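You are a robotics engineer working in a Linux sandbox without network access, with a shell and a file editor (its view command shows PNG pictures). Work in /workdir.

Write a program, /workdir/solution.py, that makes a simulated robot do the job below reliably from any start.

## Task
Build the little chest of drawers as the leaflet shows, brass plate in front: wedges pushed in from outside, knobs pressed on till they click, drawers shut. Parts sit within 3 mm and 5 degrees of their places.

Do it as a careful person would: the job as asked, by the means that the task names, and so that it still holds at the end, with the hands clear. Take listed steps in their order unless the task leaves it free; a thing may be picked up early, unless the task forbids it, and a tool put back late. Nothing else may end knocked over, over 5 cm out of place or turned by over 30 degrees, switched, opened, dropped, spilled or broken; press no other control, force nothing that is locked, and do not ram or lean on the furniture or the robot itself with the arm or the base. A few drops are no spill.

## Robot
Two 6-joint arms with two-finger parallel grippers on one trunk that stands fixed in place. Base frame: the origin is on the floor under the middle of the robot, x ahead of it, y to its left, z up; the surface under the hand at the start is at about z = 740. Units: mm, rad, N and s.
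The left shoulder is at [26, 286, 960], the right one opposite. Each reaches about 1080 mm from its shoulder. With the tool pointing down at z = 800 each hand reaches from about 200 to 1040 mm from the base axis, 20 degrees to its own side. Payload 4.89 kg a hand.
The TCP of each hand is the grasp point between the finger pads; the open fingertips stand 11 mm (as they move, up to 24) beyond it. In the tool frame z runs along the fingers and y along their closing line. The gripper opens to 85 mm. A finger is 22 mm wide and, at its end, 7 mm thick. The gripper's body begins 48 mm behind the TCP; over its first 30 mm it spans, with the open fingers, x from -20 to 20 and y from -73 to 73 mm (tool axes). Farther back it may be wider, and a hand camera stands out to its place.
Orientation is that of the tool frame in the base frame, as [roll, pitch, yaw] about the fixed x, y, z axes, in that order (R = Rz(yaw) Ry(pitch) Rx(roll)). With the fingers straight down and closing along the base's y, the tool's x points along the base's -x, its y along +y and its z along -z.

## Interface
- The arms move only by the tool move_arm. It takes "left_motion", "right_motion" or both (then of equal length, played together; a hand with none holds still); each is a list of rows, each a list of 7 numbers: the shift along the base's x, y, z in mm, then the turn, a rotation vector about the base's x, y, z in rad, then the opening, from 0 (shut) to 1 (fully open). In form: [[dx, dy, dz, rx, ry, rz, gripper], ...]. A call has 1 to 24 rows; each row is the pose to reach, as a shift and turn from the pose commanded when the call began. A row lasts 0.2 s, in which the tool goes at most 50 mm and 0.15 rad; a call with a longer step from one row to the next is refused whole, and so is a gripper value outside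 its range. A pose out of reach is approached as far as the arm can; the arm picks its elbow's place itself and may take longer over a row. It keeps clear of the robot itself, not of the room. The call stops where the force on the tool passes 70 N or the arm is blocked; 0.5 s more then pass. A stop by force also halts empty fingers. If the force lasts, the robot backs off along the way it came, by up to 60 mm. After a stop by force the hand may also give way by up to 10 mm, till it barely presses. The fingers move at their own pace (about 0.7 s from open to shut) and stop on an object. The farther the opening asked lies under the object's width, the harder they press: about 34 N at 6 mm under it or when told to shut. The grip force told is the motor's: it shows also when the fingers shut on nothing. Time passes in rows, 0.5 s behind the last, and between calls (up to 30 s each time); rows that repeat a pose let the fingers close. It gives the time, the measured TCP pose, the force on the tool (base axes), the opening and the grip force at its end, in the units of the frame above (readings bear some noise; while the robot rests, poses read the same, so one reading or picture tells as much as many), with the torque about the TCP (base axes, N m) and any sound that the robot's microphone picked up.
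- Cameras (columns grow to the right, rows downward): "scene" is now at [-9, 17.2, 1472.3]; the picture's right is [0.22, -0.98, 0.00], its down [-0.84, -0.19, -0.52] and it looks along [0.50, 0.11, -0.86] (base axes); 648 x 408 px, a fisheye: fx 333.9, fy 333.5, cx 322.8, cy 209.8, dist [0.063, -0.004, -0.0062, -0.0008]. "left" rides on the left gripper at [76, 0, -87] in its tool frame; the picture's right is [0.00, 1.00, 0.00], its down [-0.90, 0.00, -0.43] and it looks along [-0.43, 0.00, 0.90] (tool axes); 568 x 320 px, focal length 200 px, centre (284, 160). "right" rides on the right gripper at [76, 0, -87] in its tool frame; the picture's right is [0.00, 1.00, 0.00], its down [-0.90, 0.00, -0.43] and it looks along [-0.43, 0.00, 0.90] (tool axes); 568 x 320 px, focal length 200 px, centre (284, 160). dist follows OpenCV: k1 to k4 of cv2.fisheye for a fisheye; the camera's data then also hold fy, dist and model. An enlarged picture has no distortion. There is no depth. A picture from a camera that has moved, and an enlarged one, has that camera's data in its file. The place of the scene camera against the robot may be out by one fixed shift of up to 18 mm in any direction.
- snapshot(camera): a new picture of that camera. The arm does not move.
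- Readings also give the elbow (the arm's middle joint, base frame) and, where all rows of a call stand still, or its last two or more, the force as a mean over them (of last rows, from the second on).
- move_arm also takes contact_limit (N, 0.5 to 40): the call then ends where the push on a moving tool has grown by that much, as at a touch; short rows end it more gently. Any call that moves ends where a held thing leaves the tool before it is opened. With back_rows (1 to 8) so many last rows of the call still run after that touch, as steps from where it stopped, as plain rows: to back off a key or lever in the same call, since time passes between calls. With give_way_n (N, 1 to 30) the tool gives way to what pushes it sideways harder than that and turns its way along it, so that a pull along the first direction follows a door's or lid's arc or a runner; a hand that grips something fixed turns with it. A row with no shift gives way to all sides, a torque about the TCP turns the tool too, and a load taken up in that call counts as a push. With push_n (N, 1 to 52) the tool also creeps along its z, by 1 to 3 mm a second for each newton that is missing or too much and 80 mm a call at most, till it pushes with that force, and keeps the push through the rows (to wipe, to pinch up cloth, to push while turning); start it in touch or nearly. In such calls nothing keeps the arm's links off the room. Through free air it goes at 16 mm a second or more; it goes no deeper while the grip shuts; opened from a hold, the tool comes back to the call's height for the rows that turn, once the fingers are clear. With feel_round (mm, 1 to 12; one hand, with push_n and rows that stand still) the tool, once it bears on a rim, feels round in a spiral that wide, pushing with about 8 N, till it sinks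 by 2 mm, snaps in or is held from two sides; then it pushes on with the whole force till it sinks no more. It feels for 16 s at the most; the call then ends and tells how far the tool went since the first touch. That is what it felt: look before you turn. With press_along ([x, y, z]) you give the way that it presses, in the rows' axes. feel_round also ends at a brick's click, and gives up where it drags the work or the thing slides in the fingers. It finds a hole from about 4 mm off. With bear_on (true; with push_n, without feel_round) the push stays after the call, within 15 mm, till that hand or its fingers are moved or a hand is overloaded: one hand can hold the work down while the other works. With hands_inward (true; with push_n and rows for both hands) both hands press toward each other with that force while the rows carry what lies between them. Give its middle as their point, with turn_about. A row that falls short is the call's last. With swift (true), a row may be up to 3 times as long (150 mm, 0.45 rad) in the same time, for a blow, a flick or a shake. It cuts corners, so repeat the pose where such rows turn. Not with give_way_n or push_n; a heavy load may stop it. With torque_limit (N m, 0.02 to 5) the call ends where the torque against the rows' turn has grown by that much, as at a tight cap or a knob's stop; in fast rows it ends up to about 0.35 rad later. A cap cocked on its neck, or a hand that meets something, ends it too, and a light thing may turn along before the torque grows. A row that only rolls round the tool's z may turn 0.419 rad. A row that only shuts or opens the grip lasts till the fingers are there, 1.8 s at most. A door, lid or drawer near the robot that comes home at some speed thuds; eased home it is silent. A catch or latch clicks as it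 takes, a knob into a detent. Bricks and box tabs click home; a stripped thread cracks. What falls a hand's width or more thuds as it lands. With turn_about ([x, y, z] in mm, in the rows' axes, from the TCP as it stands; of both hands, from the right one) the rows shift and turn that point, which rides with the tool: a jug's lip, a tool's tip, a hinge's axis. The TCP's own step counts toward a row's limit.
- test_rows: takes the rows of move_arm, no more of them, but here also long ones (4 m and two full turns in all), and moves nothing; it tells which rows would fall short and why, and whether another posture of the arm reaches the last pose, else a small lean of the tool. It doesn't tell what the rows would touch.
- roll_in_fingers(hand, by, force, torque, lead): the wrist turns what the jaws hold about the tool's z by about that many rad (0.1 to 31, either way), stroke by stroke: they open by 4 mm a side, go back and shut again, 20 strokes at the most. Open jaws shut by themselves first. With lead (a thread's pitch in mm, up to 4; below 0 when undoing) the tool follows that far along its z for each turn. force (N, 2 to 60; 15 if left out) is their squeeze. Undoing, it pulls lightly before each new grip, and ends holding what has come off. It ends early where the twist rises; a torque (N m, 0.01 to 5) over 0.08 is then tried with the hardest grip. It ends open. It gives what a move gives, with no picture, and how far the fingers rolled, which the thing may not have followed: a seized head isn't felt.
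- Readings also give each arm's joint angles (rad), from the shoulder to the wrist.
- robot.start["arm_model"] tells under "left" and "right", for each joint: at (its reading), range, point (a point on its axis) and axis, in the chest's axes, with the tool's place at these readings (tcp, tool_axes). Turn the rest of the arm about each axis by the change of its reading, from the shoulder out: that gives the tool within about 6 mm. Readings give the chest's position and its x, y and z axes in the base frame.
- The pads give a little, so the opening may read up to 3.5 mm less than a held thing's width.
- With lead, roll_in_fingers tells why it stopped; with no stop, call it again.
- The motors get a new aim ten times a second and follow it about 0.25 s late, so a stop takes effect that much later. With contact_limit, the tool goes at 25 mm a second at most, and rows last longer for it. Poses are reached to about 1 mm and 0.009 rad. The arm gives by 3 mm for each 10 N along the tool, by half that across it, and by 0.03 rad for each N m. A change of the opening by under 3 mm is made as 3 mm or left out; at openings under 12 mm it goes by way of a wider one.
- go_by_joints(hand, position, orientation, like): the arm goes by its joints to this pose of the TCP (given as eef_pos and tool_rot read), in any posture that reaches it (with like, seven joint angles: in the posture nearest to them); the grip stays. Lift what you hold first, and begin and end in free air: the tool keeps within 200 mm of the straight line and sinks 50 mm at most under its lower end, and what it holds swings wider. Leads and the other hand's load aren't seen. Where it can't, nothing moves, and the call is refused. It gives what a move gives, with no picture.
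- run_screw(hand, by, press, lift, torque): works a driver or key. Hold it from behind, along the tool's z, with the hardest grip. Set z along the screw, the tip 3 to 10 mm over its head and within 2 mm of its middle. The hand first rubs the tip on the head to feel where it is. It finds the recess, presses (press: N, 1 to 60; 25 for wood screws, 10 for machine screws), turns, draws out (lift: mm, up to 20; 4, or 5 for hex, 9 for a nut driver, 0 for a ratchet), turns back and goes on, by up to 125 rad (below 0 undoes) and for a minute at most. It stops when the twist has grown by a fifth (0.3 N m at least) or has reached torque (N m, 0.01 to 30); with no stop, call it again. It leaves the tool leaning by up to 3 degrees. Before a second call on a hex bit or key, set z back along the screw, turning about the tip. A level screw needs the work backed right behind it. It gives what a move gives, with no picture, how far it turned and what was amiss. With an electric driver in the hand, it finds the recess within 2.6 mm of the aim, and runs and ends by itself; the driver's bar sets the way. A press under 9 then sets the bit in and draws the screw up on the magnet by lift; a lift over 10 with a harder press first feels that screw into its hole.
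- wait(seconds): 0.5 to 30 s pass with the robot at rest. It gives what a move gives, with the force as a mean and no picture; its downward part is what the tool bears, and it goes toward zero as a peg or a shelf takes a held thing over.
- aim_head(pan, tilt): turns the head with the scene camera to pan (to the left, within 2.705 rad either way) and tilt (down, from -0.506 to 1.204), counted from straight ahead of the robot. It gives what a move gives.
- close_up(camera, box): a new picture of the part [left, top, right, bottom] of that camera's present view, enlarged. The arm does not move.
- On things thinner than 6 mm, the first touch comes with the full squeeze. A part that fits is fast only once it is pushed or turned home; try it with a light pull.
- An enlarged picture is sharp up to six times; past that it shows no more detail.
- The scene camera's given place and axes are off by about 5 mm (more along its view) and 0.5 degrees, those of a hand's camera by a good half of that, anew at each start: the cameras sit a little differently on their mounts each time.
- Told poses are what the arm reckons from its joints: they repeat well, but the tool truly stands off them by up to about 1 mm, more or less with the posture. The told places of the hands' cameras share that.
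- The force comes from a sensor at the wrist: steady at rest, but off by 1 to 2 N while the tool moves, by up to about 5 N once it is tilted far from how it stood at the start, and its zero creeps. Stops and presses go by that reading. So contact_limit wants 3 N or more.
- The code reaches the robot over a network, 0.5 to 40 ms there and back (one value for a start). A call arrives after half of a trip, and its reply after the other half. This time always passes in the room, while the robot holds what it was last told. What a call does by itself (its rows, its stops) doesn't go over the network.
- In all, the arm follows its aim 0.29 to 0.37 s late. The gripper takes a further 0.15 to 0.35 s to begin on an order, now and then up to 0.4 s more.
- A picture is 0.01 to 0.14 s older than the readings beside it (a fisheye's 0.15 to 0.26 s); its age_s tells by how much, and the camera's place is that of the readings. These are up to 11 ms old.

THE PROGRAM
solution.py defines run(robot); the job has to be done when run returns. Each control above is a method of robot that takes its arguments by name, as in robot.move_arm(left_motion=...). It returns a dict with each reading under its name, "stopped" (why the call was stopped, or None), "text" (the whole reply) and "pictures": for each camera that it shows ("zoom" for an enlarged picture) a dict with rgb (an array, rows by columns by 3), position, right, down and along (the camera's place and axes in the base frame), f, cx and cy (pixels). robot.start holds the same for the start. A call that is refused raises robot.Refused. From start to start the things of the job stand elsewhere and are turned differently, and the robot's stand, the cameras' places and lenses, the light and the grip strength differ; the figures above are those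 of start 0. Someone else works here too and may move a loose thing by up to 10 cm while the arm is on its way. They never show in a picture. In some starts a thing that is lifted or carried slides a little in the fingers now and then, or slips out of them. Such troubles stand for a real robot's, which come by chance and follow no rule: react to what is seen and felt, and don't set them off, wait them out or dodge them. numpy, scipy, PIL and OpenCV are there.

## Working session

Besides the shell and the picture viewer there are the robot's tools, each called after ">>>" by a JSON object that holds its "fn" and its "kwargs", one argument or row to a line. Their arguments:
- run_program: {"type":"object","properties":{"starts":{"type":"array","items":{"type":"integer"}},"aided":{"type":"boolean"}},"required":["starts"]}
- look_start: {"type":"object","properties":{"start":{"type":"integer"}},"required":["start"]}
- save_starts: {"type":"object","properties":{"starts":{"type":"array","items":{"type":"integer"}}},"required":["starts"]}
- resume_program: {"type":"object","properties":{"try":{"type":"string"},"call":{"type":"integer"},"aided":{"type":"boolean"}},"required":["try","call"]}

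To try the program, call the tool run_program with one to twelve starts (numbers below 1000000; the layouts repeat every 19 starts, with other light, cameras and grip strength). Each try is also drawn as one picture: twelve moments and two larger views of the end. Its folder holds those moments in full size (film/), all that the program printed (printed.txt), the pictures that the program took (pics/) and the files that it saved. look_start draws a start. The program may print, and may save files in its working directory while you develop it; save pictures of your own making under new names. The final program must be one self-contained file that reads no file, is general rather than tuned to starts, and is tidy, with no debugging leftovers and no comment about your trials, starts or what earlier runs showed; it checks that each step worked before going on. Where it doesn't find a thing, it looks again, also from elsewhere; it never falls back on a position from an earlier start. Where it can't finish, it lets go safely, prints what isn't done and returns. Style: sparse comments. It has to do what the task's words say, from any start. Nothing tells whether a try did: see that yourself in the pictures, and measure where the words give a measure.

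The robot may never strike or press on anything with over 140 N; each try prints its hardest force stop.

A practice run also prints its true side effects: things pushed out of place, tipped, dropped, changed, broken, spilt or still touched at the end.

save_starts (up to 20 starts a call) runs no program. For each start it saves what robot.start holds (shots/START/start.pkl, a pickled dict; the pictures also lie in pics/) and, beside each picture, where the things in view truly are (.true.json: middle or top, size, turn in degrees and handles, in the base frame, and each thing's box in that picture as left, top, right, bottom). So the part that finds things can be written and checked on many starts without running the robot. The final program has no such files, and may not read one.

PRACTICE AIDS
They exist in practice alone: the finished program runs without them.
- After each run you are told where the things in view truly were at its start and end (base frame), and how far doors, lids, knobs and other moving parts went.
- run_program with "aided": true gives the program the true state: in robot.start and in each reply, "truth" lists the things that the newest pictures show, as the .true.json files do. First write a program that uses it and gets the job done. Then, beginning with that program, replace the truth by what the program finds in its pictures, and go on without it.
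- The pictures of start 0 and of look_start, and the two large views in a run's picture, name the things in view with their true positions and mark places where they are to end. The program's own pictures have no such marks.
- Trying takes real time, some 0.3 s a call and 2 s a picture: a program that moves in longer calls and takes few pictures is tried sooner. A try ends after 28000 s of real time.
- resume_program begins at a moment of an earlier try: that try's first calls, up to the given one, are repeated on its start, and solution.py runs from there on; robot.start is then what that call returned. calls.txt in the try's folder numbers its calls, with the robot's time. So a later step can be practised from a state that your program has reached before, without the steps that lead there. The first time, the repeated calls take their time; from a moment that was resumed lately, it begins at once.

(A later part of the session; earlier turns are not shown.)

```bash
cd /workdir; cat src/a_*.py src/b_*.py src/c_*.py
```

```text
"""Builds the little chest of drawers: plinth, sides, partition, back, cover, wedges, shelves, drawers, knobs."""
import collections
import copy
import functools
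import itertools

import cv2
import numpy as np
from scipy import fft
from scipy.optimize import least_squares
from scipy.spatial import ConvexHull
from scipy.spatial.distance import cdist
from scipy.spatial.transform import Rotation

X, Y, Z = np.eye(3)
TABLE = 740.0
rad = np.radians


class Failed(Exception):
    """A step that did not work."""


# ---------------------------------------------------------------- poses (4 x 4, mm)

def shift(x=0.0, y=0.0, z=0.0):
    pose = np.eye(4)
    pose[:3, 3] = x, y, z
    return pose


def turn(axis, degrees):
    pose = np.eye(4)
    pose[:3, :3] = Rotation.from_rotvec(np.asarray(axis, float) * rad(degrees)).as_matrix()
    return pose


def inv(pose):
    back = np.eye(4)
    back[:3, :3] = pose[:3, :3].T
    back[:3, 3] = -pose[:3, :3].T @ pose[:3, 3]
    return back


def place(pose, points):
    return np.asarray(points, float) @ pose[:3, :3].T + pose[:3, 3]


def moved(pose, step):
    """The pose after a shift and a turn about its own origin, both in base axes."""
    new = pose.copy()
    new[:3, :3] = Rotation.from_rotvec(step[3:]).as_matrix() @ pose[:3, :3]
    new[:3, 3] += step[:3]
    return new


def step_between(a, b):
    return np.r_[b[:3, 3] - a[:3, 3], Rotation.from_matrix(b[:3, :3] @ a[:3, :3].T).as_rotvec()]


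def gap_between(a, b):
    """Distance in mm and angle in degrees."""
    step = step_between(a, b)
    return np.linalg.norm(step[:3]), np.degrees(np.linalg.norm(step[3:]))


def raised(pose, height):
    return shift(z=height) @ pose


def heading_of(vector):
    return np.degrees(np.arctan2(vector[1], vector[0]))


def wrapped(degrees, period=360.0):
    return (degrees + period / 2) % period - period / 2


def unit(vectors):
    return vectors / np.maximum(np.linalg.norm(vectors, axis=-1, keepdims=True), 1e-9)


def pointing(heading=0.0, tilt=0.0):
    """Tool turn: fingers down, leaning by tilt towards the heading, the camera behind them."""
    return turn(Z, heading) @ turn(Y, 180 - tilt)



import pickle, time, os, sys, re
NOTES = True
RESUME = None
CALLS = [0]
np.set_printoptions(precision=2, suppress=True, linewidth=200)
T0 = time.time()


def note(*words):
    if NOTES:
        print(*[round(float(w), 2) if isinstance(w, (float, np.floating)) else w for w in words], flush=True)


def count_call():
    CALLS[0] += 1


def heard(reply):
    for line in reply['text'].split('\n'):
        if re.search('sound|heard|click|thud|crack', line):
            note('  HEARD', line[:150])
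    if reply['stopped'] and 'as much as was asked' not in reply['stopped']:
        note('  STOPPED', reply['stopped'][:200])


def truly(reply):
    things = reply.get('truth') or []
    things = things['things'] if isinstance(things, dict) else things
    base = [t for t in things if t['name'] == 'chest plinth']
    if base:
        back = inv(shift(*base[0]['centre']) @ turn(Z, base[0]['yaw']) @ shift(z=9))
        note('      TRUE', base[0]['centre'], base[0]['yaw'], *[f"{t['name'].replace('chest ', '')[:6]}{place(back, t['centre']).round(1).tolist()}" for t in things
                              if t is not base[0] and np.linalg.norm(place(back, t['centre'])[:2]) < 110])


def show(name, view, items):
    os.makedirs('seen', exist_ok=True)
    scale = 2 if view.size[0] < 700 else 1
    im = cv2.resize((255 * (view.rgb / 255.) ** .75).astype(np.uint8), None, fx=scale, fy=scale, interpolation=cv2.INTER_CUBIC)
    for k, (shape, pose) in enumerate(items):
        if view.shows(place(pose, shape.corners), border=-100).any():
            px = visible_edges(view, shape, pose, [o for j, o in enumerate(items) if j != k])[0]
            for u, v in px:
                cv2.circle(im, (int((u * scale - .5) * 16), int((v * scale - .5) * 16)), 12, [(0, 255, 255), (255, 255, 0), (255, 0, 255), (0, 255, 0)][k % 4], -1, cv2.LINE_AA, 4)
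    cv2.putText(im, f'{CALLS[0]} {name}', (8, 30), 0, 1, (255, 255, 255), 2)
    cv2.imwrite(f"seen/{CALLS[0]:04d}_{name.replace(' ', '_')}.jpg", im[..., ::-1])


def checkpoint(job):
    note(f'== call {CALLS[0]} clock {job.link.readings["clock"]} real {time.time() - T0:.0f}:', job.steps[0][0])
    state = dict(readings=job.link.readings, drift=job.drift, steps=len(job.steps), calls=CALLS[0],
                 table=vars(job.scene.table), things=[(t.kind, t.pose) for t in job.scene.things], wanted=dict(job.scene.wanted),
                 built=[([k for k in SHAPES if SHAPES[k] is s][0], p) for s, p in job.scene.built],
                 hands=[dict(lens=h.lens, tint=h.tint, aim=h.aim, opening=h.opening) for h in job.hands])
    pickle.dump(state, open(f'state{CALLS[0]}.pkl', 'wb'))


def restored(robot):
    if RESUME is None:
        pickle.dump({k: v for k, v in robot.start.items() if k != 'truth'}, open('start.pkl', 'wb'))
        return None
    folder = os.path.dirname(RESUME)
    state, start = pickle.load(open(RESUME, 'rb')), pickle.load(open(folder + '/start.pkl', 'rb'))
    pickle.dump(start, open('start.pkl', 'wb'))
    job = Job(type('R', (), dict(start=start)))
    job.link.robot, job.link.readings, job.drift, job.drift_known = robot, state['readings'], state['drift'], True
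    job.steps, CALLS[0] = PLACES[len(PLACES) - state['steps']:], state['calls']
    scene = job.scene
    scene.table = Table.__new__(Table)
    vars(scene.table).update(state['table'])
    scene.things, scene.wanted = [Thing(*t) for t in state['things']], collections.Counter(state['wanted'])
    scene.built = [(SHAPES[k], p) for k, p in state['built']]
    if len(scene.built) > 1:
        scene.chest_shape = job.chest.shape = Group(scene.built)
    for h, d in zip(job.hands, state['hands']):
        vars(h).update(d)
    return job


def probe(job, hand, tool, way, run, force):
    d = job.chest.pose[:3, :3] @ way
    hand.glide(hand.corrected(tool(run)), pace=3, contact_limit=8)
    f0 = hand.reading('ft_force')
    def step(s):
        r = job.link.call('move_arm', **{hand.name + '_motion': [[*map(float, s * d), 0, 0, 0, hand.opening / SPAN]]})
        heard(r)
        hand.aim = hand.pose if r['stopped'] else shift(*s * d) @ hand.aim
        f = (hand.reading('ft_force') - f0) @ job.chest.pose[:3, :3]
        note('   probe', (hand.pose - tool(0))[:3, 3] @ job.chest.pose[:3, :3], f, job.other(hand).reading('ft_force') @ job.chest.pose[:3, :3])
        return -f @ way
    for i in range(22):
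        if step(1.5) > force or (hand.pose - tool(0))[:3, 3] @ d > 7:
            break
    for i in range(22):
        if step(-1.5) < 4:
            break
    hand.aim = hand.pose

# ---------------------------------------------------------------- shapes

def box(x, y, z):
    return np.array(list(itertools.product(x, y, z)), float)


def both(half):
    return -half, half


def hull(*corners):
    return np.vstack(corners)


def ring(radius, z, count=16):
    angles = np.arange(count) * 2 * np.pi / count
    return np.c_[radius * np.cos(angles), radius * np.sin(angles), np.full(count, z)]


def cut(size, *holes):
    """A box less some boxes, as a list of boxes."""
    pieces = [np.array(size, float)]
    for hole in np.array(holes, float):
        kept = []
        for piece in pieces:
            if (hole[:, 0] >= piece[:, 1]).any() or (hole[:, 1] <= piece[:, 0]).any():
                kept.append(piece)
                continue
            for axis, end in itertools.product((2, 1, 0), (0, 1)):
                if piece[axis, 0] < hole[axis, end] < piece[axis, 1]:
                    slab = piece.copy()
                    slab[axis, 1 - end] = piece[axis, end] = hole[axis, end]
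                    kept.append(slab)
        pieces = kept
    return [box(*piece) for piece in pieces]


class Body:
    """A union of convex solids."""

    def __init__(self, solids):
        self._measure(solids)
        planes = [np.unique(ConvexHull(solid).equations.round(6), axis=0) for solid in solids]
        most = max(map(len, planes))
        self.planes = np.array([p[np.arange(most) % len(p)] for p in planes])
        self.pieces = [(own, solid.min(0)[:, None], solid.max(0)[:, None]) for own, solid in zip(planes, solids)]

    def _measure(self, solids):
        self.solids = solids
        self.corners = np.vstack(solids)
        self.middle = (self.corners.min(0) + self.corners.max(0)) / 2
        self.radius = np.linalg.norm(self.corners - self.middle, axis=1).max()

    def depth(self, points):
        """How far inside the points lie; below zero they are at least that far outside."""
        return -(self.planes[..., :3] @ points.T + self.planes[..., 3:]).max(1).min(0)

    def gap_to(self, points, enough):
        """How near the points (one a column) come, told up to the gap that is enough."""
        for planes, low, high in self.pieces:
            near = points[:, ((points > low - enough) & (points < high + enough)).all(0)]
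            if near.size:
                enough = min(enough, (planes[:, :3] @ near + planes[:, 3:]).max(0).min())
            if enough < 0:
                break
        return enough

    def hides(self, points, eye, margin=-0.005):
        """Which of the points the body, grown by the margin, hides from the eye."""
        hidden = np.linalg.norm(np.cross(unit(points - eye), self.middle - eye), axis=1) < self.radius + 2 * abs(margin)
        start = self.planes[..., :3] @ points[hidden].T + self.planes[..., 3:] - margin
        rate = self.planes[..., :3] @ (eye - points[hidden]).T
        rate[np.abs(rate) < 1e-9] = 1e-9
        crossing = -start / rate
        enter = np.where(rate < 0, crossing, 0).max(1)
        leave = np.where(rate > 0, crossing, 1).min(1)
        hidden[hidden] = (np.maximum(enter, 0) < np.minimum(leave, 1)).any(0)
        return hidden


class Shape(Body):
    """A body with points sampled along its edges and over its faces."""

    def __init__(self, solids, spacing=2.0):
        super().__init__(solids)
        hulls = [ConvexHull(solid) for solid in solids]
        self._sample_edges(hulls, spacing)
        self._sample_faces(hulls, 2.5 * spacing)
        self.cloud = np.vstack([self.points[::2], self.skin])

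    def _sample_edges(self, hulls, spacing):
        found = []
        for h in hulls:
            for face, others in enumerate(h.neighbors):
                for other in others[others > face]:
                    n1, n2 = h.equations[[face, other], :3]
                    if n1 @ n2 < 0.9999:
                        a, b = h.points[np.intersect1d(h.simplices[face], h.simplices[other])]
                        count = max(1, round(1.4 * (np.linalg.norm(b - a) / spacing) ** 0.8))
                        found += [(a + (b - a) * (i + 0.5) / count, unit(b - a), n1, n2) for i in range(count)]
        points, along, n1, n2 = np.array(found).transpose(1, 0, 2)
        angles = (np.arange(24) + 0.5) * np.pi / 12
        around = np.cos(angles)[:, None, None] * n1 + np.sin(angles)[:, None, None] * np.cross(along, n1)
        filled = np.mean([self.depth(points + 0.05 * side + 0.01 * along) > -1e-4 for side in around], axis=0)
        keep = np.flatnonzero((np.abs(filled - 0.5) > 0.02) & (filled < 0.98))
        keep = keep[np.unique(points[keep].round(1), axis=0, return_index=True)[1]]
        self.points, self.along, self.n1, self.n2 = points[keep], along[keep], n1[keep], n2[keep]
        self.soft = np.abs(filled[keep] - 0.5) < 0.1

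    def _sample_faces(self, hulls, spacing):
        triangles = np.vstack([h.points[h.simplices] for h in hulls])
        normals = np.vstack([h.equations[:, :3] for h in hulls])
        areas = np.linalg.norm(np.cross(*(triangles[:, 1:] - triangles[:, :1]).transpose(1, 0, 2)), axis=1) / 2
        random = np.random.default_rng(0)
        chosen = random.choice(len(areas), int(areas.sum() / spacing ** 2) + 20, p=areas / areas.sum())
        points = np.einsum('nk,nkd->nd', random.dirichlet(np.ones(3), len(chosen)), triangles[chosen])
        self.skin = points[self.depth(points + 0.1 * normals[chosen]) < 0]


class Group(Body):
    """Several shapes at fixed poses to each other."""

    def __init__(self, members):
        self._measure([place(pose, solid) for shape, pose in members for solid in shape.solids])
        self.members = [(shape, inv(pose)) for shape, pose in members]
        for name in ('points', 'skin', 'cloud'):
            setattr(self, name, np.vstack([place(pose, getattr(shape, name)) for shape, pose in members]))
        for name in ('along', 'n1', 'n2'):
            setattr(self, name, np.vstack([getattr(shape, name) @ pose[:3, :3].T for shape, pose in members]))
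        self.soft = np.concatenate([shape.soft for shape, _ in members])
        self.cloud = self.cloud[np.unique(self.cloud // 3, axis=0, return_index=True)[1]]

    def hides(self, points, eye, margin=-0.005):
        hidden = np.zeros(len(points), bool)
        for shape, back in self.members:
            hidden[~hidden] = shape.hides(place(back, points[~hidden]), place(back, eye), margin)
        return hidden

# ---------------------------------------------------------------- the parts
# Axes as in the finished chest: x to the right, y to the back, z up, from the middle of the plinth's top.

HEIGHT = 82.0
SHOULDER = 1.0
SHELF_LEVEL = 37.45
FRONT = -46.0
SHELF_GROOVE = (both(50), (SHELF_LEVEL, SHELF_LEVEL + 8.7))
BACK_GROOVE = (35.0, 41.7)
KNOB_HOLE = shift(0, -40, 18.3) @ turn(X, 90)


def tenon(half):
    return hull(box(both(6), both(half), (-11.8, SHOULDER)), box(both(4.8), both(half - 1.2), (-13,)))


def side_solids(inward):
    groove = sorted((2.5 * inward, 7 * inward))
    return (cut((both(6), both(46), (SHOULDER, HEIGHT)), (groove, *SHELF_GROOVE), (groove, BACK_GROOVE, (-1, 90)))
            + cut((both(6), both(18), (HEIGHT, 112)), (both(7), both(4.3), (94.1, 103.1)))
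            + [hull(box(both(6), both(18), (112,)), box(both(4), both(16), (115,))), tenon(25)])


SOLIDS = {
    'plinth': cut((both(92), both(56), (-18, 0)), ((-70.3, -57.7), both(25.3), (-15, 1)), ((57.7, 70.3), both(25.3), (-15, 1)),
                  (both(6.3), (-26.3, 14.3), (-15, 1)), (both(62), BACK_GROOVE, (-4, 1))),
    'left side': side_solids(1),
    'right side': side_solids(-1),
    'partition': cut((both(6), both(40), (SHOULDER, HEIGHT)), ((2.5, 7), *SHELF_GROOVE), ((-7, -2.5), *SHELF_GROOVE)) + [tenon(20)],
    'back': [hull(box(both(61), both(3), (-2.8, 81)), box(both(59.8), both(1.8), (-4,)))],
    'cover': cut((both(96), both(56), (0, 12)), ((-70.4, -57.6), both(18.4), (-1, 13)), ((57.6, 70.4), both(18.4), (-1, 13)))
    + [hull(box(both(26), both(8), (12, 29.4)), box(both(20), both(8), (34,)))],
    'wedge': [box((-21.9, -8.1), both(6.9), (0, 13.9)),
              hull(box((-8.1,), both(4), (0, 8.55)), box((17.6,), both(4), (0, 6.75)), box((22,), both(2.6), (1.1, 5.5)))],
    'shelf': [hull(box(both(29.15), both(38.7), (0, 8)), box(both(27.9), both(40), (1.25, 6.75)))],
    'drawer': cut((both(25.45), (-40, 38), (0, 35.9)), (both(21.5), (-28, 35.2), (4.2, 40)))
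    + [hull(box(both(25.45), (38,), (0, 35.9)), box(both(24.4), (40,), (1, 34.9))),
       place(KNOB_HOLE, hull(ring(3.3, -1), ring(3.3, 0.1)))],
    'knob': [hull(ring(2, -8), ring(3, -6), ring(3, 0)), hull(ring(5.5, 0), ring(4.5, 5.5)),
             hull(ring(4.5, 5.5), ring(7.5, 8.6), ring(7.5, 16.5), ring(5, 18))],
    'rack': cut((both(85), (-50, 100), (-22, 0)), ((-66.7, -53.3), both(25.7), (-14, 1)), ((53.3, 66.7), both(25.7), (-14, 1)),
                (both(6.7), both(20.7), (-14, 1)), (both(62.5), (78.3, 85.7), (-16, 1))),
    'knob block': [box(both(34), both(34), (-18, 0))],
    'leaflet': [hull(box(both(210), (0, 3), (0,)), box(both(210), (139, 142), (265,))), box(both(210), (1, 193), (0, 2))],
}
SPACING = {'wedge': 0.8, 'knob': 0.7, 'drawer': 1.5, 'leaflet': 6.0}
SHAPES = {kind: Shape(solids, SPACING.get(kind, 2.0)) for kind, solids in SOLIDS.items()}


# Where each part belongs, in the order of the leaflet, and the way along which it goes in.
PLACES = [
    ('left side', shift(-64), -Z), ('right side', shift(64), -Z), ('partition', shift(y=-6), -Z),
    ('back', shift(y=38.35), -Z), ('cover', shift(z=HEIGHT), -Z),
    ('wedge', shift(-62.2, 0, HEIGHT + 12), X), ('wedge', shift(62.2, 0, HEIGHT + 12) @ turn(Z, 180), -X),
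    *(('shelf', shift(x, FRONT + 40, SHELF_LEVEL), Y) for x in both(32)),
    *(('drawer', shift(x, FRONT + 40, z), Y) for z in (SHELF_LEVEL + 8, 0) for x in both(32)),
    *(('knob', shift(x, FRONT + 40, z) @ KNOB_HOLE, Y) for z in (0, SHELF_LEVEL + 8) for x in both(32)),
]
IN_RACK = {'left side': shift(-60), 'right side': shift(60), 'partition': shift(), 'back': shift(0, 82, -12)}
IN_BLOCK = [shift(x, y) for x in both(19) for y in both(19)]
PERIOD = {'cover': 180, 'shelf': 180, 'knob block': 90}
COLOUR = {'plinth': 'dark', 'cover': 'dark', 'knob': 'dark', 'left side': 'red', 'right side': 'red', 'partition': 'red',
          'shelf': 'red', 'back': 'pale', 'wedge': 'pale', 'drawer': 'pale', 'rack': 'blond', 'knob block': 'blond',
          'leaflet': 'white'}

# The turns in which a part may lie on the table, the usual one first.
LEVEL, ON_FACES = np.eye(4), [turn(Y, 90), turn(Y, -90)]
RESTS = {
    'left side': ON_FACES, 'right side': ON_FACES, 'partition': ON_FACES[:1], 'back': [turn(X, 90)],
    'wedge': [LEVEL, turn(X, 90), turn(X, -90), turn(X, 180), turn(Y, -90)],
    'drawer': [LEVEL, *ON_FACES, turn(X, 90), turn(X, -90), turn(X, 180)],
    'knob': [turn(X, 76), turn(X, 90), turn(X, 180)],
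}


def resting(shape, rest):
    """The shape turned so, lying on the table with its middle over the origin."""
    middle = place(rest, shape.middle)
    return shift(-middle[0], -middle[1], TABLE - place(rest, shape.corners)[:, 2].min()) @ rest
```

```bash
cd /workdir; cat src/d_*.py
```

```text
# ---------------------------------------------------------------- seeing

class View:
    """An undistorted picture and the pose of its camera (x right, y down, z along)."""

    def __init__(self, picture, correction=np.eye(4)):
        self.rgb = np.asarray(picture['rgb'])
        self.f, self.centre = picture['f'], np.array([picture['cx'], picture['cy']])
        self.size = np.array(self.rgb.shape[1::-1])
        self.told = camera_pose(picture)
        self.pose = self.told @ correction
        self.tone = cv2.GaussianBlur(self.rgb.astype(np.float32), (0, 0), 0.7)
        self.blockers = []

    @property
    def eye(self):
        return self.pose[:3, 3]

    def project(self, points):
        local = (points - self.eye) @ self.pose[:3, :3]
        return self.centre + self.f * local[..., :2] / np.maximum(local[..., 2:], 1.0)

    def rays(self, pixels):
        flat = (np.asarray(pixels, float) - self.centre) / self.f
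        return np.concatenate([flat, np.ones_like(flat[..., :1])], -1) @ self.pose[:3, :3].T

    def on_plane(self, pixels, height):
        rays = self.rays(pixels)
        return self.eye + rays * (height - self.eye[2]) / np.minimum(rays[..., 2:], -1e-3)

    def pixel_size(self, point):
        return max((point - self.eye) @ self.pose[:3, 2], 30.0) / self.f

    def shows(self, points, others=(), border=3):
        pixels = self.project(points)
        seen = ((pixels > border) & (pixels < self.size - border)).all(1)
        for shape, pose, margin in [(*other, -0.005) for other in others] + self.blockers:
            if seen.any():
                back = inv(pose)
                seen[seen] = ~shape.hides(place(back, points[seen]), place(back, self.eye), margin)
        return seen

    def sample(self, image, pixels):
        where = (pixels - 0.5).astype(np.float32)
        return cv2.remap(image, where[..., 0], where[..., 1], cv2.INTER_LINEAR, borderMode=cv2.BORDER_REPLICATE)


def camera_pose(picture):
    pose = shift(*picture['position'])
    pose[:3, :3] = Rotation.from_matrix(np.array([picture[k] for k in ('right', 'down', 'along')]).T).as_matrix()
    return pose


def visible_edges(view, shape, pose, others=()):
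    """Edge points in sight: their pixels, their normals in the picture, and how a step of the pose shifts them."""
    eye = place(inv(pose), view.eye)
    sight = unit(eye - shape.points)
    outline = (sight * shape.n1).sum(1) * (sight * shape.n2).sum(1) < 0
    keep = np.flatnonzero((outline | ~shape.soft) & (np.abs((sight * shape.along).sum(1)) < 0.97))
    keep = keep[view.shows(place(pose, shape.points[keep]), [(shape, pose), *others])]
    points = place(pose, shape.points[keep])
    pixels = view.project(points)
    along = unit(view.project(points + 0.1 * shape.along[keep] @ pose[:3, :3].T) - pixels)
    normals, local = along[:, ::-1] * [1, -1], (points - view.eye) @ view.pose[:3, :3]
    slope = (np.c_[normals, -(normals * local[:, :2]).sum(1) / local[:, 2]] * view.f / local[:, 2:]) @ view.pose[:3, :3].T
    return pixels, normals, np.c_[slope, np.cross(points - pose[:3, 3], slope)]


def doubt_left(views, shape, pose, others):
    """A measure, in mm, of how loosely the edges that the views would show fix the shape's pose."""
    slopes = np.vstack([visible_edges(view, shape, pose, others)[2] for view in views]) / np.repeat([1, shape.radius], 3)
    return np.sqrt(np.trace(np.linalg.inv(slopes.T @ slopes + 0.1 * np.eye(6))))


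class EdgeScan:
    """Contrast across a shape's edges in one view."""
    STEP = 0.5

    def __init__(self, view, shape, pose, others, spread):
        pixels, normals, self.jacobian = visible_edges(view, shape, pose, others)
        self.count = len(pixels)
        if not self.count:
            return
        self.reach = int(np.clip(np.linalg.norm(self.jacobian @ spread, axis=1).max() + 4, 5, 70) / self.STEP)
        self.offsets = np.arange(-self.reach, self.reach + 1) * self.STEP
        lines = pixels[:, None] + normals[:, None] * (np.arange(-self.reach - 2, self.reach + 3) * self.STEP)[:, None]
        aside = normals[:, None, ::-1] * [1, -1]
        tones = np.mean([view.sample(view.tone, lines + k * aside) for k in (-2, -1, 0, 1, 2)], axis=0)
        rise = tones[:, 4:] - tones[:, :-4]
        self.contrast = np.linalg.norm(rise, axis=2)
        relative = ((rise / (tones[:, :-4] + rise / 2 + 25)) ** 2).sum(2)
        self.strength = relative / (relative + 0.12 ** 2)

    def score(self, steps, blur):
        """Summed edge strength after each of the steps."""
        stride = 1 + self.count // 200
        merit = cv2.GaussianBlur(self.strength[::stride], (0, 1), max(blur / self.STEP, 0.5))
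        columns = (steps @ self.jacobian[::stride].T / self.STEP + self.reach).astype(np.float32)
        rows = np.broadcast_to(np.arange(len(merit), dtype=np.float32), columns.shape)
        return stride * cv2.remap(merit, columns, rows, cv2.INTER_NEAREST, borderMode=cv2.BORDER_REPLICATE).sum(1)

    def nearest(self, step, width):
        """For each point the offset and weight of the edge that best explains it after the step."""
        left, mid, right = self.contrast[:, :-2], self.contrast[:, 1:-1], self.contrast[:, 2:]
        peak = (mid > left) & (mid >= right)
        offsets = self.offsets[1:-1] + self.STEP * 0.5 * (right - left) / np.maximum(2 * mid - left - right, 1e-6) * peak
        miss = offsets - (self.jacobian @ step)[:, None]
        weight = peak * self.strength[:, 1:-1] * np.exp(-0.5 * (miss / width) ** 2)
        best = np.arange(self.count), weight.argmax(1)
        return offsets[best], weight[best]


def leeway(shifts, turns, frame=np.eye(4)):
    """Columns: how far a pose may be off along (mm) and about (degrees) the frame's axes."""
    axes = frame[:3, :3]
    return np.block([[axes * shifts, np.zeros((3, 3))], [np.zeros((3, 3)), axes * rad(turns)]])


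class Fit:
    """The pose, near a guess, at which a shape's edges lie on those in the views."""

    def __init__(self, views, shape, guess, spread, others=(), search=True):
        self.pose, self.match, self.count, self.information = guess, 0.0, 0, np.zeros((6, 6))
        used = np.zeros(6)
        for stage in range(0 if search else 1, 3):
            scans = [EdgeScan(view, shape, self.pose, others, spread * (stage == 0)) for view in views]
            scans = [scan for scan in scans if scan.count]
            self.count = sum(scan.count for scan in scans)
            if self.count < 8:
                self.match = 0.0
                return
            change = self._search(scans, spread) if stage == 0 else np.zeros(6)
            change = self._settle(scans, spread, used, change, (1.5, 1.0, 0.7)[stage])
            used += change
            self.pose = moved(self.pose, spread @ change)
        self.match = np.concatenate([scan.nearest(spread @ change, 1.0)[1] for scan in scans]).mean()

    @staticmethod
    def _search(scans, spread):
        random = np.random.default_rng(0)
        swing = np.median(np.concatenate([np.linalg.norm(scan.jacobian @ spread, axis=1) for scan in scans]))
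        best = np.zeros((1, 6))
        for scale, count in ((1.0, 4000), (0.3, 2000), (0.12, 1000), (0.05, 600)):
            tries = best[random.integers(len(best), size=count)] + scale * random.uniform(-1, 1, (count, 6))
            tries = np.vstack([best, np.clip(tries, -1.1, 1.1)])
            scores = sum(scan.score(tries @ spread.T, max(0.12 * scale * swing, 0.5)) for scan in scans)
            best = tries[np.argsort(-scores * (1 - 0.01 * (tries ** 2).sum(1)))[:12]]
        return best[0]

    def _settle(self, scans, spread, used, change, width):
        jacobian = np.vstack([scan.jacobian for scan in scans])
        slopes = jacobian @ spread
        for _ in range(4):
            offsets, weights = map(np.concatenate, zip(*(scan.nearest(spread @ change, width) for scan in scans)))
            weights = weights * 0.5
            change = np.linalg.solve(slopes.T @ (slopes * weights[:, None]) + 4 * np.eye(6),
                                     slopes.T @ (weights * offsets) - 4 * used)
        self.information = jacobian.T @ (jacobian * weights[:, None])
        return change


def calibrated(sightings, doubt, height):
    """The camera's offset from its told pose that makes several fits of one resting part agree.

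    Returns that offset and the part's pose. Sightings are (view, fit) pairs."""
    start = flattened(sightings[0][1].pose)
    start[2, 3] = sightings[0][1].pose[2, 3]

    def misses(change):
        offset, pose = moved(np.eye(4), change[:6]), moved(start, np.r_[change[6:9], 0, 0, change[9]])
        rows = [change[:6] / doubt, [(pose[2, 3] - height) / 0.3]]
        for view, fit in sightings:
            expected = view.pose @ inv(view.told @ offset) @ pose
            noise = np.linalg.inv(fit.information + 1e-3 * np.eye(6)) + np.diag([0.2] * 3 + [0.001] * 3) ** 2
            rows.append(np.linalg.solve(np.linalg.cholesky(noise), step_between(fit.pose, expected)))
        return np.concatenate(rows)

    change = least_squares(misses, np.zeros(10), x_scale=[1, 1, 1, 0.003, 0.003, 0.003, 1, 1, 1, 0.01]).x
    return moved(np.eye(4), change[:6]), moved(start, np.r_[change[6:9], 0, 0, change[9]])


def reconciled(fits, guesses, spreads, discord):
    """Poses of things that best explain their fits, keyed by (view, thing), in two views.

    All that view 1 shows may be off by one step within the discord. The poses are keyed like the fits."""
    links = {}
    for view, thing in itertools.product((0, 1), range(len(guesses))):
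        lever = np.eye(6)
        lever[:3, 3:] = np.cross(guesses[thing][:3, 3] - guesses[0][:3, 3], np.eye(3))
        links[view, thing] = np.hstack([spread * (i == thing) for i, spread in enumerate(spreads)] + [view * lever @ discord])
    normal = 4 * np.eye(6 * len(guesses) + 6) + sum(links[key].T @ fit.information @ links[key] for key, fit in fits.items())
    pull = sum(links[key].T @ fit.information @ step_between(guesses[key[1]], fit.pose) for key, fit in fits.items())
    change = np.linalg.solve(normal, pull)
    return {key: moved(guesses[key[1]], link @ change) for key, link in links.items()}


def flattened(pose):
    return shift(*pose[:3, 3]) @ turn(Z, heading_of(pose[:3, 0]))


def stitched(pictures, f=900.0):
    """One picture from several enlargements of the same camera's view."""
    spans = [(np.array([(0, 0), p['rgb'].shape[1::-1]]) - (p['cx'], p['cy'])) * f / p['f'] for p in pictures]
    low, high = np.min(spans, axis=(0, 1)), np.max(spans, axis=(0, 1))
    width, height = (high - low).astype(int)
    total, weight = np.zeros((height, width, 3), np.float32), np.full((height, width, 1), 1e-6, np.float32)
    for picture, span in zip(pictures, spans):
        scale = f / picture['f']
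        warp = np.c_[np.eye(2) * scale, span[0] - low + (scale - 1) / 2]
        rows, columns = (np.minimum(np.arange(n), np.arange(n)[::-1]) for n in picture['rgb'].shape[:2])
        fade = cv2.warpAffine(np.minimum.outer(rows, columns).astype(np.float32), warp, (width, height))[..., None]
        total += fade * cv2.warpAffine(picture['rgb'], warp, (width, height), borderMode=cv2.BORDER_REPLICATE)
        weight += fade
    return {**pictures[0], 'rgb': (total / weight).astype(np.uint8), 'f': f, 'cx': -low[0], 'cy': -low[1]}
```

```bash
cd /workdir; cat src/e_*.py
```

```text
# ---------------------------------------------------------------- finding

# Per colour: middle and spread of log(red/green), log(blue/green) against the table's, and the range of brightness.
TINTS = {'green': ((0.0, 0.0), (0.08, 0.12), (-1.2, 0.6)), 'dark': ((0.49, -0.08), (0.1, 0.12), (-1.5, -0.05)),
         'red': ((0.7, -0.26), (0.1, 0.14), (-1.4, 0.5)), 'pale': ((0.28, -0.05), (0.09, 0.12), (-0.6, 1.2)),
         'blond': ((0.35, -0.16), (0.08, 0.1), (-0.7, 0.8)), 'white': ((0.24, 0.06), (0.12, 0.14), (-0.3, 1.5)),
         'black': ((0.3, 0.0), (0.3, 0.3), (-9.0, -1.0))}
WOOD = ('dark', 'red', 'pale', 'blond')


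def tint_of(rgb):
    red, green, blue = np.log(cv2.GaussianBlur(rgb.astype(np.float32), (0, 0), 1.0) + 6).transpose(2, 0, 1)
    return np.dstack([red - green, blue - green, green])


def table_tint(rgb):
    tints = tint_of(rgb)[::3, ::3].reshape(-1, 3)
    tints = tints[(tints[:, 1] < 0.1) & (tints[:, 2] > 3)]
    return np.median(tints[tints[:, 0] < np.percentile(tints[:, 0], 3) + 0.08], axis=0)


class Colours(dict):
    """For each colour, how well each pixel of a view has it."""

    def __init__(self, view, reference):
        super().__init__()
        self.tints = tint_of(view.rgb) - reference.astype(np.float32)

    def __missing__(self, name):
        if isinstance(name, tuple):
            self[name] = np.max([self[one] for one in name], axis=0)
        else:
            middle, spread, (least, most) = TINTS[name]
            off = (((self.tints[..., :2] - np.float32(middle)) / np.float32(spread)) ** 2).sum(2)
            self[name] = 1 / (1 + (off / 2.5) ** 2) * ((self.tints[..., 2] > least) & (self.tints[..., 2] < most))
        return self[name]


def outline(view, shape, pose, size, origin=(0, 0), scale=1.0):
    mask = np.zeros(size, np.uint8)
    for solid in shape.solids:
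        corners = ((view.project(place(pose, solid)) - origin) * scale - 0.5).clip(-5000, 5000)
        cv2.fillConvexPoly(mask, cv2.convexHull(np.rint(corners * 16).astype(np.int32)), 1, shift=4)
    return mask


def patches(view, mask, shape, rests, period):
    """Poses at which the shape's outline fits a patch of the mask, with their scores, best first."""
    rows, columns = np.nonzero(mask[::3, ::3] > 0.5)
    found = []
    for rest in rests:
        height = place(rest, shape.middle)[2]
        spots = view.on_plane(np.c_[columns, rows] * 3.0, height)
        cells, counts = np.unique(np.round(spots[:, :2] / (1.2 * shape.radius)), axis=0, return_counts=True)
        for cell, count in sorted(zip(cells, counts), key=lambda pair: -pair[1])[:40]:
            spot = np.r_[cell * 1.2 * shape.radius, height]
            scale = min(20 * view.pixel_size(spot) / shape.radius, 1.5)
            if count * (3 * scale) ** 2 < 25 or np.hypot(*spot[:2]) > 1300:
                continue
            centre = view.project(spot)
            warp = np.c_[np.eye(2) * 2 * scale, 96 - (centre - 0.5) * 2 * scale - 0.5]
            patch = cv2.resize(cv2.warpAffine(mask, warp, (192, 192)), (96, 96), interpolation=cv2.INTER_AREA)
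            spectrum, best = fft.rfft2(patch), []
            for heading in range(0, period, 12):
                pose = shift(*spot[:2]) @ turn(Z, heading) @ rest
                inside = outline(view, shape, pose, (60, 60), centre - 30 / scale, scale).astype(np.float32)
                around = cv2.dilate(inside, np.ones((5, 5))) - inside
                stencil = inside / max(inside.sum(), 1) - 0.7 * around / max(around.sum(), 1)
                _, score, _, at = cv2.minMaxLoc(fft.irfft2(spectrum * fft.rfft2(stencil, (96, 96)).conj())[:37, :37])
                best.append((score, shift(*(view.on_plane(centre + (np.array(at) - 18) / scale, height) - spot)) @ pose))
            found += [one for i, one in enumerate(best) if best[i - 1][0] <= one[0] > best[(i + 1) % len(best)][0]]
    distinct = []
    for score, pose in sorted(found, key=lambda one: -one[0])[:80]:
        gaps = (gap_between(pose, other) for _, other in distinct)
        if score > 0.3 and not any(distance < 0.3 * shape.radius and angle < 20 for distance, angle in gaps):
            distinct.append((score, pose))
    return distinct


class Table:
    """The table top as a rectangle; its frame has x along the front edge and y away from the robot."""

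    def __init__(self, view):
        mask = cv2.morphologyEx((view.colours['green'] > 0.5).astype(np.uint8), cv2.MORPH_OPEN, np.ones((7, 7)))
        edges = cv2.findContours(mask, cv2.RETR_EXTERNAL, cv2.CHAIN_APPROX_SIMPLE)[0]
        edge = np.vstack([one for one in edges if cv2.contourArea(one) > 0.03 * mask.sum()])
        corners = view.on_plane(cv2.approxPolyDP(cv2.convexHull(edge), 4, True)[:, 0], TABLE)
        sides = (np.roll(corners, 1, axis=0) - corners) @ [1, 1j, 0]
        heading = np.degrees(np.angle((sides ** 4 / np.abs(sides) ** 2).sum())) / 4
        self.pose = shift(z=TABLE) @ turn(Z, wrapped(heading + 112, 90) - 112)
        local = place(inv(self.pose), corners)[:, :2]
        self.low, self.high = local.min(0), local.max(0)

    def margin(self, points):
        """How far inside the table's edges the points lie."""
        local = place(inv(self.pose), points)[..., :2]
        return np.minimum(local - self.low, self.high - local).min(-1)

    def in_view(self, view):
        corners = place(self.pose, box(*np.c_[self.low, self.high], (0,)))
        steps = np.linspace(0, 1, 60)[:, None, None, None]
        points = (corners * steps + corners[:, None] * (1 - steps)).reshape(-1, 3)
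        points = points[(points - view.eye) @ view.pose[:3, 2] > 30]
        mask = np.zeros(view.size[::-1], np.uint8)
        if len(points):
            cv2.fillConvexPoly(mask, cv2.convexHull(view.project(points).astype(np.int32)), 1)
        return mask


class Thing:
    """Its pixel tells where the head saw it; it is sure once a hand has seen it there."""

    def __init__(self, kind, pose, shape=None):
        self.kind, self.pose, self.shape = kind, pose, shape or SHAPES[kind]
        self.pixel, self.sure = None, False

    @property
    def middle(self):
        return place(self.pose, self.shape.middle)


class Scene:
    """What is known of the table and the things on it."""

    def __init__(self, table=None):
        self.table, self.things = table, []
        self.wanted = collections.Counter(['leaflet', 'plinth', 'rack', 'knob block'] + [kind for kind, _, _ in PLACES])
        self.built = [(SHAPES['plinth'], LEVEL)]
        self.chest_shape = SHAPES['plinth']

    def all(self, kind):
        return [thing for thing in self.things if thing.kind == kind]

    def missing(self, kind):
        return self.wanted[kind] - len(self.all(kind))

    def besides(self, *things):
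        return [(thing.shape, thing.pose) for thing in self.things if thing not in things]

    def add(self, thing):
        self.things.append(thing)
        self.wanted[thing.kind] += 1

    def remove(self, thing):
        self.things.remove(thing)
        self.wanted[thing.kind] -= 1

    def riders(self, thing):
        """The boards that stand in the thing, if it is the rack."""
        return [board for board in self.things if thing.kind == 'rack' and board.kind in IN_RACK
                and gap_between(board.pose, thing.pose @ IN_RACK[board.kind])[0] < 10]

    def move(self, thing, pose):
        change = pose @ inv(thing.pose)
        for one in self.riders(thing) + [thing]:
            one.pose = change @ one.pose

    def build_in(self, thing, slot):
        self.remove(thing)
        self.built.append((thing.shape, slot))
        self.chest_shape = self.all('plinth')[0].shape = Group(self.built)

    def in_sight(self, view, thing):
        points = place(thing.pose, thing.shape.skin[::1 + len(thing.shape.skin) // 100])
        return view.shows(points, self.besides(thing)).mean()

    def sureness(self, view, thing, fit, others=None):
        """Edge match times the share of the thing's face that has its colour."""
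        kind, shape = thing.kind, thing.shape
        points = place(fit.pose, shape.skin[::1 + len(shape.skin) // 300])
        points = points[view.shows(points, self.besides(thing) if others is None else others)]
        if len(points) < 5:
            return 0.0
        colour = ('dark', 'black') if kind == 'knob' else COLOUR[kind] if shape is SHAPES[kind] else WOOD
        own, green = (view.sample(view.colours[name], view.project(points)[None]).mean() for name in (colour, 'green'))
        return fit.match * min(1.0, own / 0.5) * min(1.0, 1.1 - green) ** 3

    def search(self, view, kind, shape=None, count=1, rests=None, rise=2.0):
        """Up to so many poses of the kind in the parts of the view that no known thing explains."""
        shape = shape or (self.chest_shape if kind == 'plinth' else SHAPES[kind])
        mask = view.colours[COLOUR[kind] if shape is SHAPES[kind] else WOOD].copy()
        mask[self.table.in_view(view) == 0] = 0.3
        for other, pose in self.besides():
            mask[cv2.dilate(outline(view, other, pose, mask.shape), np.ones((3, 3))) > 0] = 0.3
        rests = [resting(shape, rest) for rest in rests or RESTS.get(kind, [LEVEL])]
        spots = patches(view, mask, shape, rests, PERIOD.get(kind, 360))
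        spots = [one for one in spots if self.table.margin(place(one[1], shape.middle)) > 0]
        slack, fits = 3 + 0.08 * shape.radius, []
        for score, pose in spots[:4 + 3 * count]:
            if score > 0.7 * spots[min(2 * count, len(spots)) - 1][0]:
                fit = Fit([view], shape, pose, leeway((slack, slack, rise), (0, 0, 10)), self.besides())
                fits.append((self.sureness(view, Thing(kind, pose, shape), fit), score, fit.pose))
        found = []
        for sureness, score, pose in sorted(fits, key=lambda one: -one[0] * one[1] ** 0.5):
            if sureness > 0.45 and all(np.linalg.norm(place(pose, shape.middle) - place(other, shape.middle))
                                       > 0.8 * shape.radius for other in found):
                found.append(pose)
        return found[:count]

    def find_leaflet(self, view):
        """Its foot is a straight white edge along the table, with green in front and at both ends."""
        xs, ys = (np.arange(low, high, 5.0) for low, high in zip(self.table.low, self.table.high))
        ground = place(self.table.pose, np.stack(np.broadcast_arrays(xs, ys[:, None], 0), -1))
        lead = view.sample(view.colours['white'] - view.colours['green'], view.project(ground))
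        across, deep = np.meshgrid(*[np.arange(-50, 51) * 5.0] * 2)
        best = -np.inf, None
        for angle in range(-30, 31, 2):
            x, y = place(turn(Z, -angle), np.stack([across, deep, 0 * deep], -1)).transpose(2, 0, 1)[:2]
            inside = (np.abs(x) < 210) & (y > 0) & (y < 25)
            around = (np.abs(x) < 240) & (np.abs(y) < 25) & ~inside
            scores = cv2.filter2D(lead, -1, inside / inside.sum() - around / around.sum(), borderType=cv2.BORDER_CONSTANT)
            _, score, _, (column, row) = cv2.minMaxLoc(scores)
            best = max(best, (score, self.table.pose @ shift(xs[column], ys[row]) @ turn(Z, angle)), key=lambda one: one[0])
        if best[0] > 0.9:
            self.things.append(Thing('leaflet', Fit([view], SHAPES['leaflet'], best[1], leeway((25, 8, 2), (0, 0, 2))).pose))

    def refit(self, view, thing, slack):
        """The thing's pose in the view, if it is within the slack of where it was."""
        spin = 0 if thing.kind == 'knob' and thing.pose[2, 2] > 0.9 else slack
        fit = Fit([view], thing.shape, thing.pose, leeway((slack, slack, 1), (0, 0, spin)), self.besides(thing))
        return fit.pose if self.sureness(view, thing, fit) > 0.45 else None

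    def touch_up(self, view, centre):
        """Takes the poses of a thing's neighbours from a close view."""
        for thing in self.things:
            if thing is not centre and thing.kind != 'leaflet' and not thing.sure and self.in_sight(view, thing) > 0.6:
                pose = self.refit(view, thing, 5)
                if pose is not None:
                    thing.pose, thing.sure = pose, True

    def review(self, view):
        """Forgets the things that the view should show and does not."""
        for thing in list(self.things):
            if thing.kind != 'leaflet' and self.in_sight(view, thing) > 0.4:
                pose = self.refit(view, thing, 7)
                if pose is None or np.any(np.array(gap_between(pose, thing.pose)) > (6, 4)):
                    self.things.remove(thing)
                if pose is not None and thing not in self.things:
                    self.things.append(Thing(thing.kind, pose, thing.shape))

    def discover(self, view):
        """Looks for all that is missing."""
        if self.missing('leaflet'):
            self.find_leaflet(view)
        for kind in ('plinth', 'cover', 'rack', 'knob block', 'drawer', 'shelf', *IN_RACK, 'wedge', 'knob'):
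            if kind == 'rack' and self.missing(kind):
                parts = [part for part in IN_RACK if self.missing(part)]
                group = Group([(SHAPES[kind], LEVEL)] + [(SHAPES[part], IN_RACK[part]) for part in parts])
                for pose in self.search(view, kind, group):
                    self.things += [Thing(kind, pose)] + [Thing(part, pose @ IN_RACK[part]) for part in parts]
                continue
            if kind == 'knob':
                for block, seat in itertools.product(self.all('knob block'), IN_BLOCK):
                    knob = Thing(kind, block.pose @ seat)
                    vacant = all(gap_between(knob.pose, known.pose)[0] > 10 for known in self.all(kind))
                    if self.missing(kind) > 0 and vacant and self.refit(view, knob, 3) is not None:
                        self.things.append(knob)
            rests = RESTS.get(kind, [LEVEL])
            for some in (rests[:1], rests[1:]):
                if some and self.missing(kind) > 0:
                    self.things += [Thing(kind, pose) for pose in self.search(view, kind, None, self.missing(kind), some)]
        for chest in self.all('plinth'):
            chest.shape = self.chest_shape

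    def clutter(self, view):
        """Points of the table that are neither bare nor hidden by a known thing."""
        known = view.colours['green'] > 0.3
        for shape, pose in self.besides():
            known |= outline(view, shape, pose, known.shape) > 0
        rows, columns = np.nonzero(cv2.erode(self.table.in_view(view) * ~known, np.ones((25, 25)))[::12, ::12])
        return view.on_plane(np.c_[columns, rows] * 12.0, TABLE)
```

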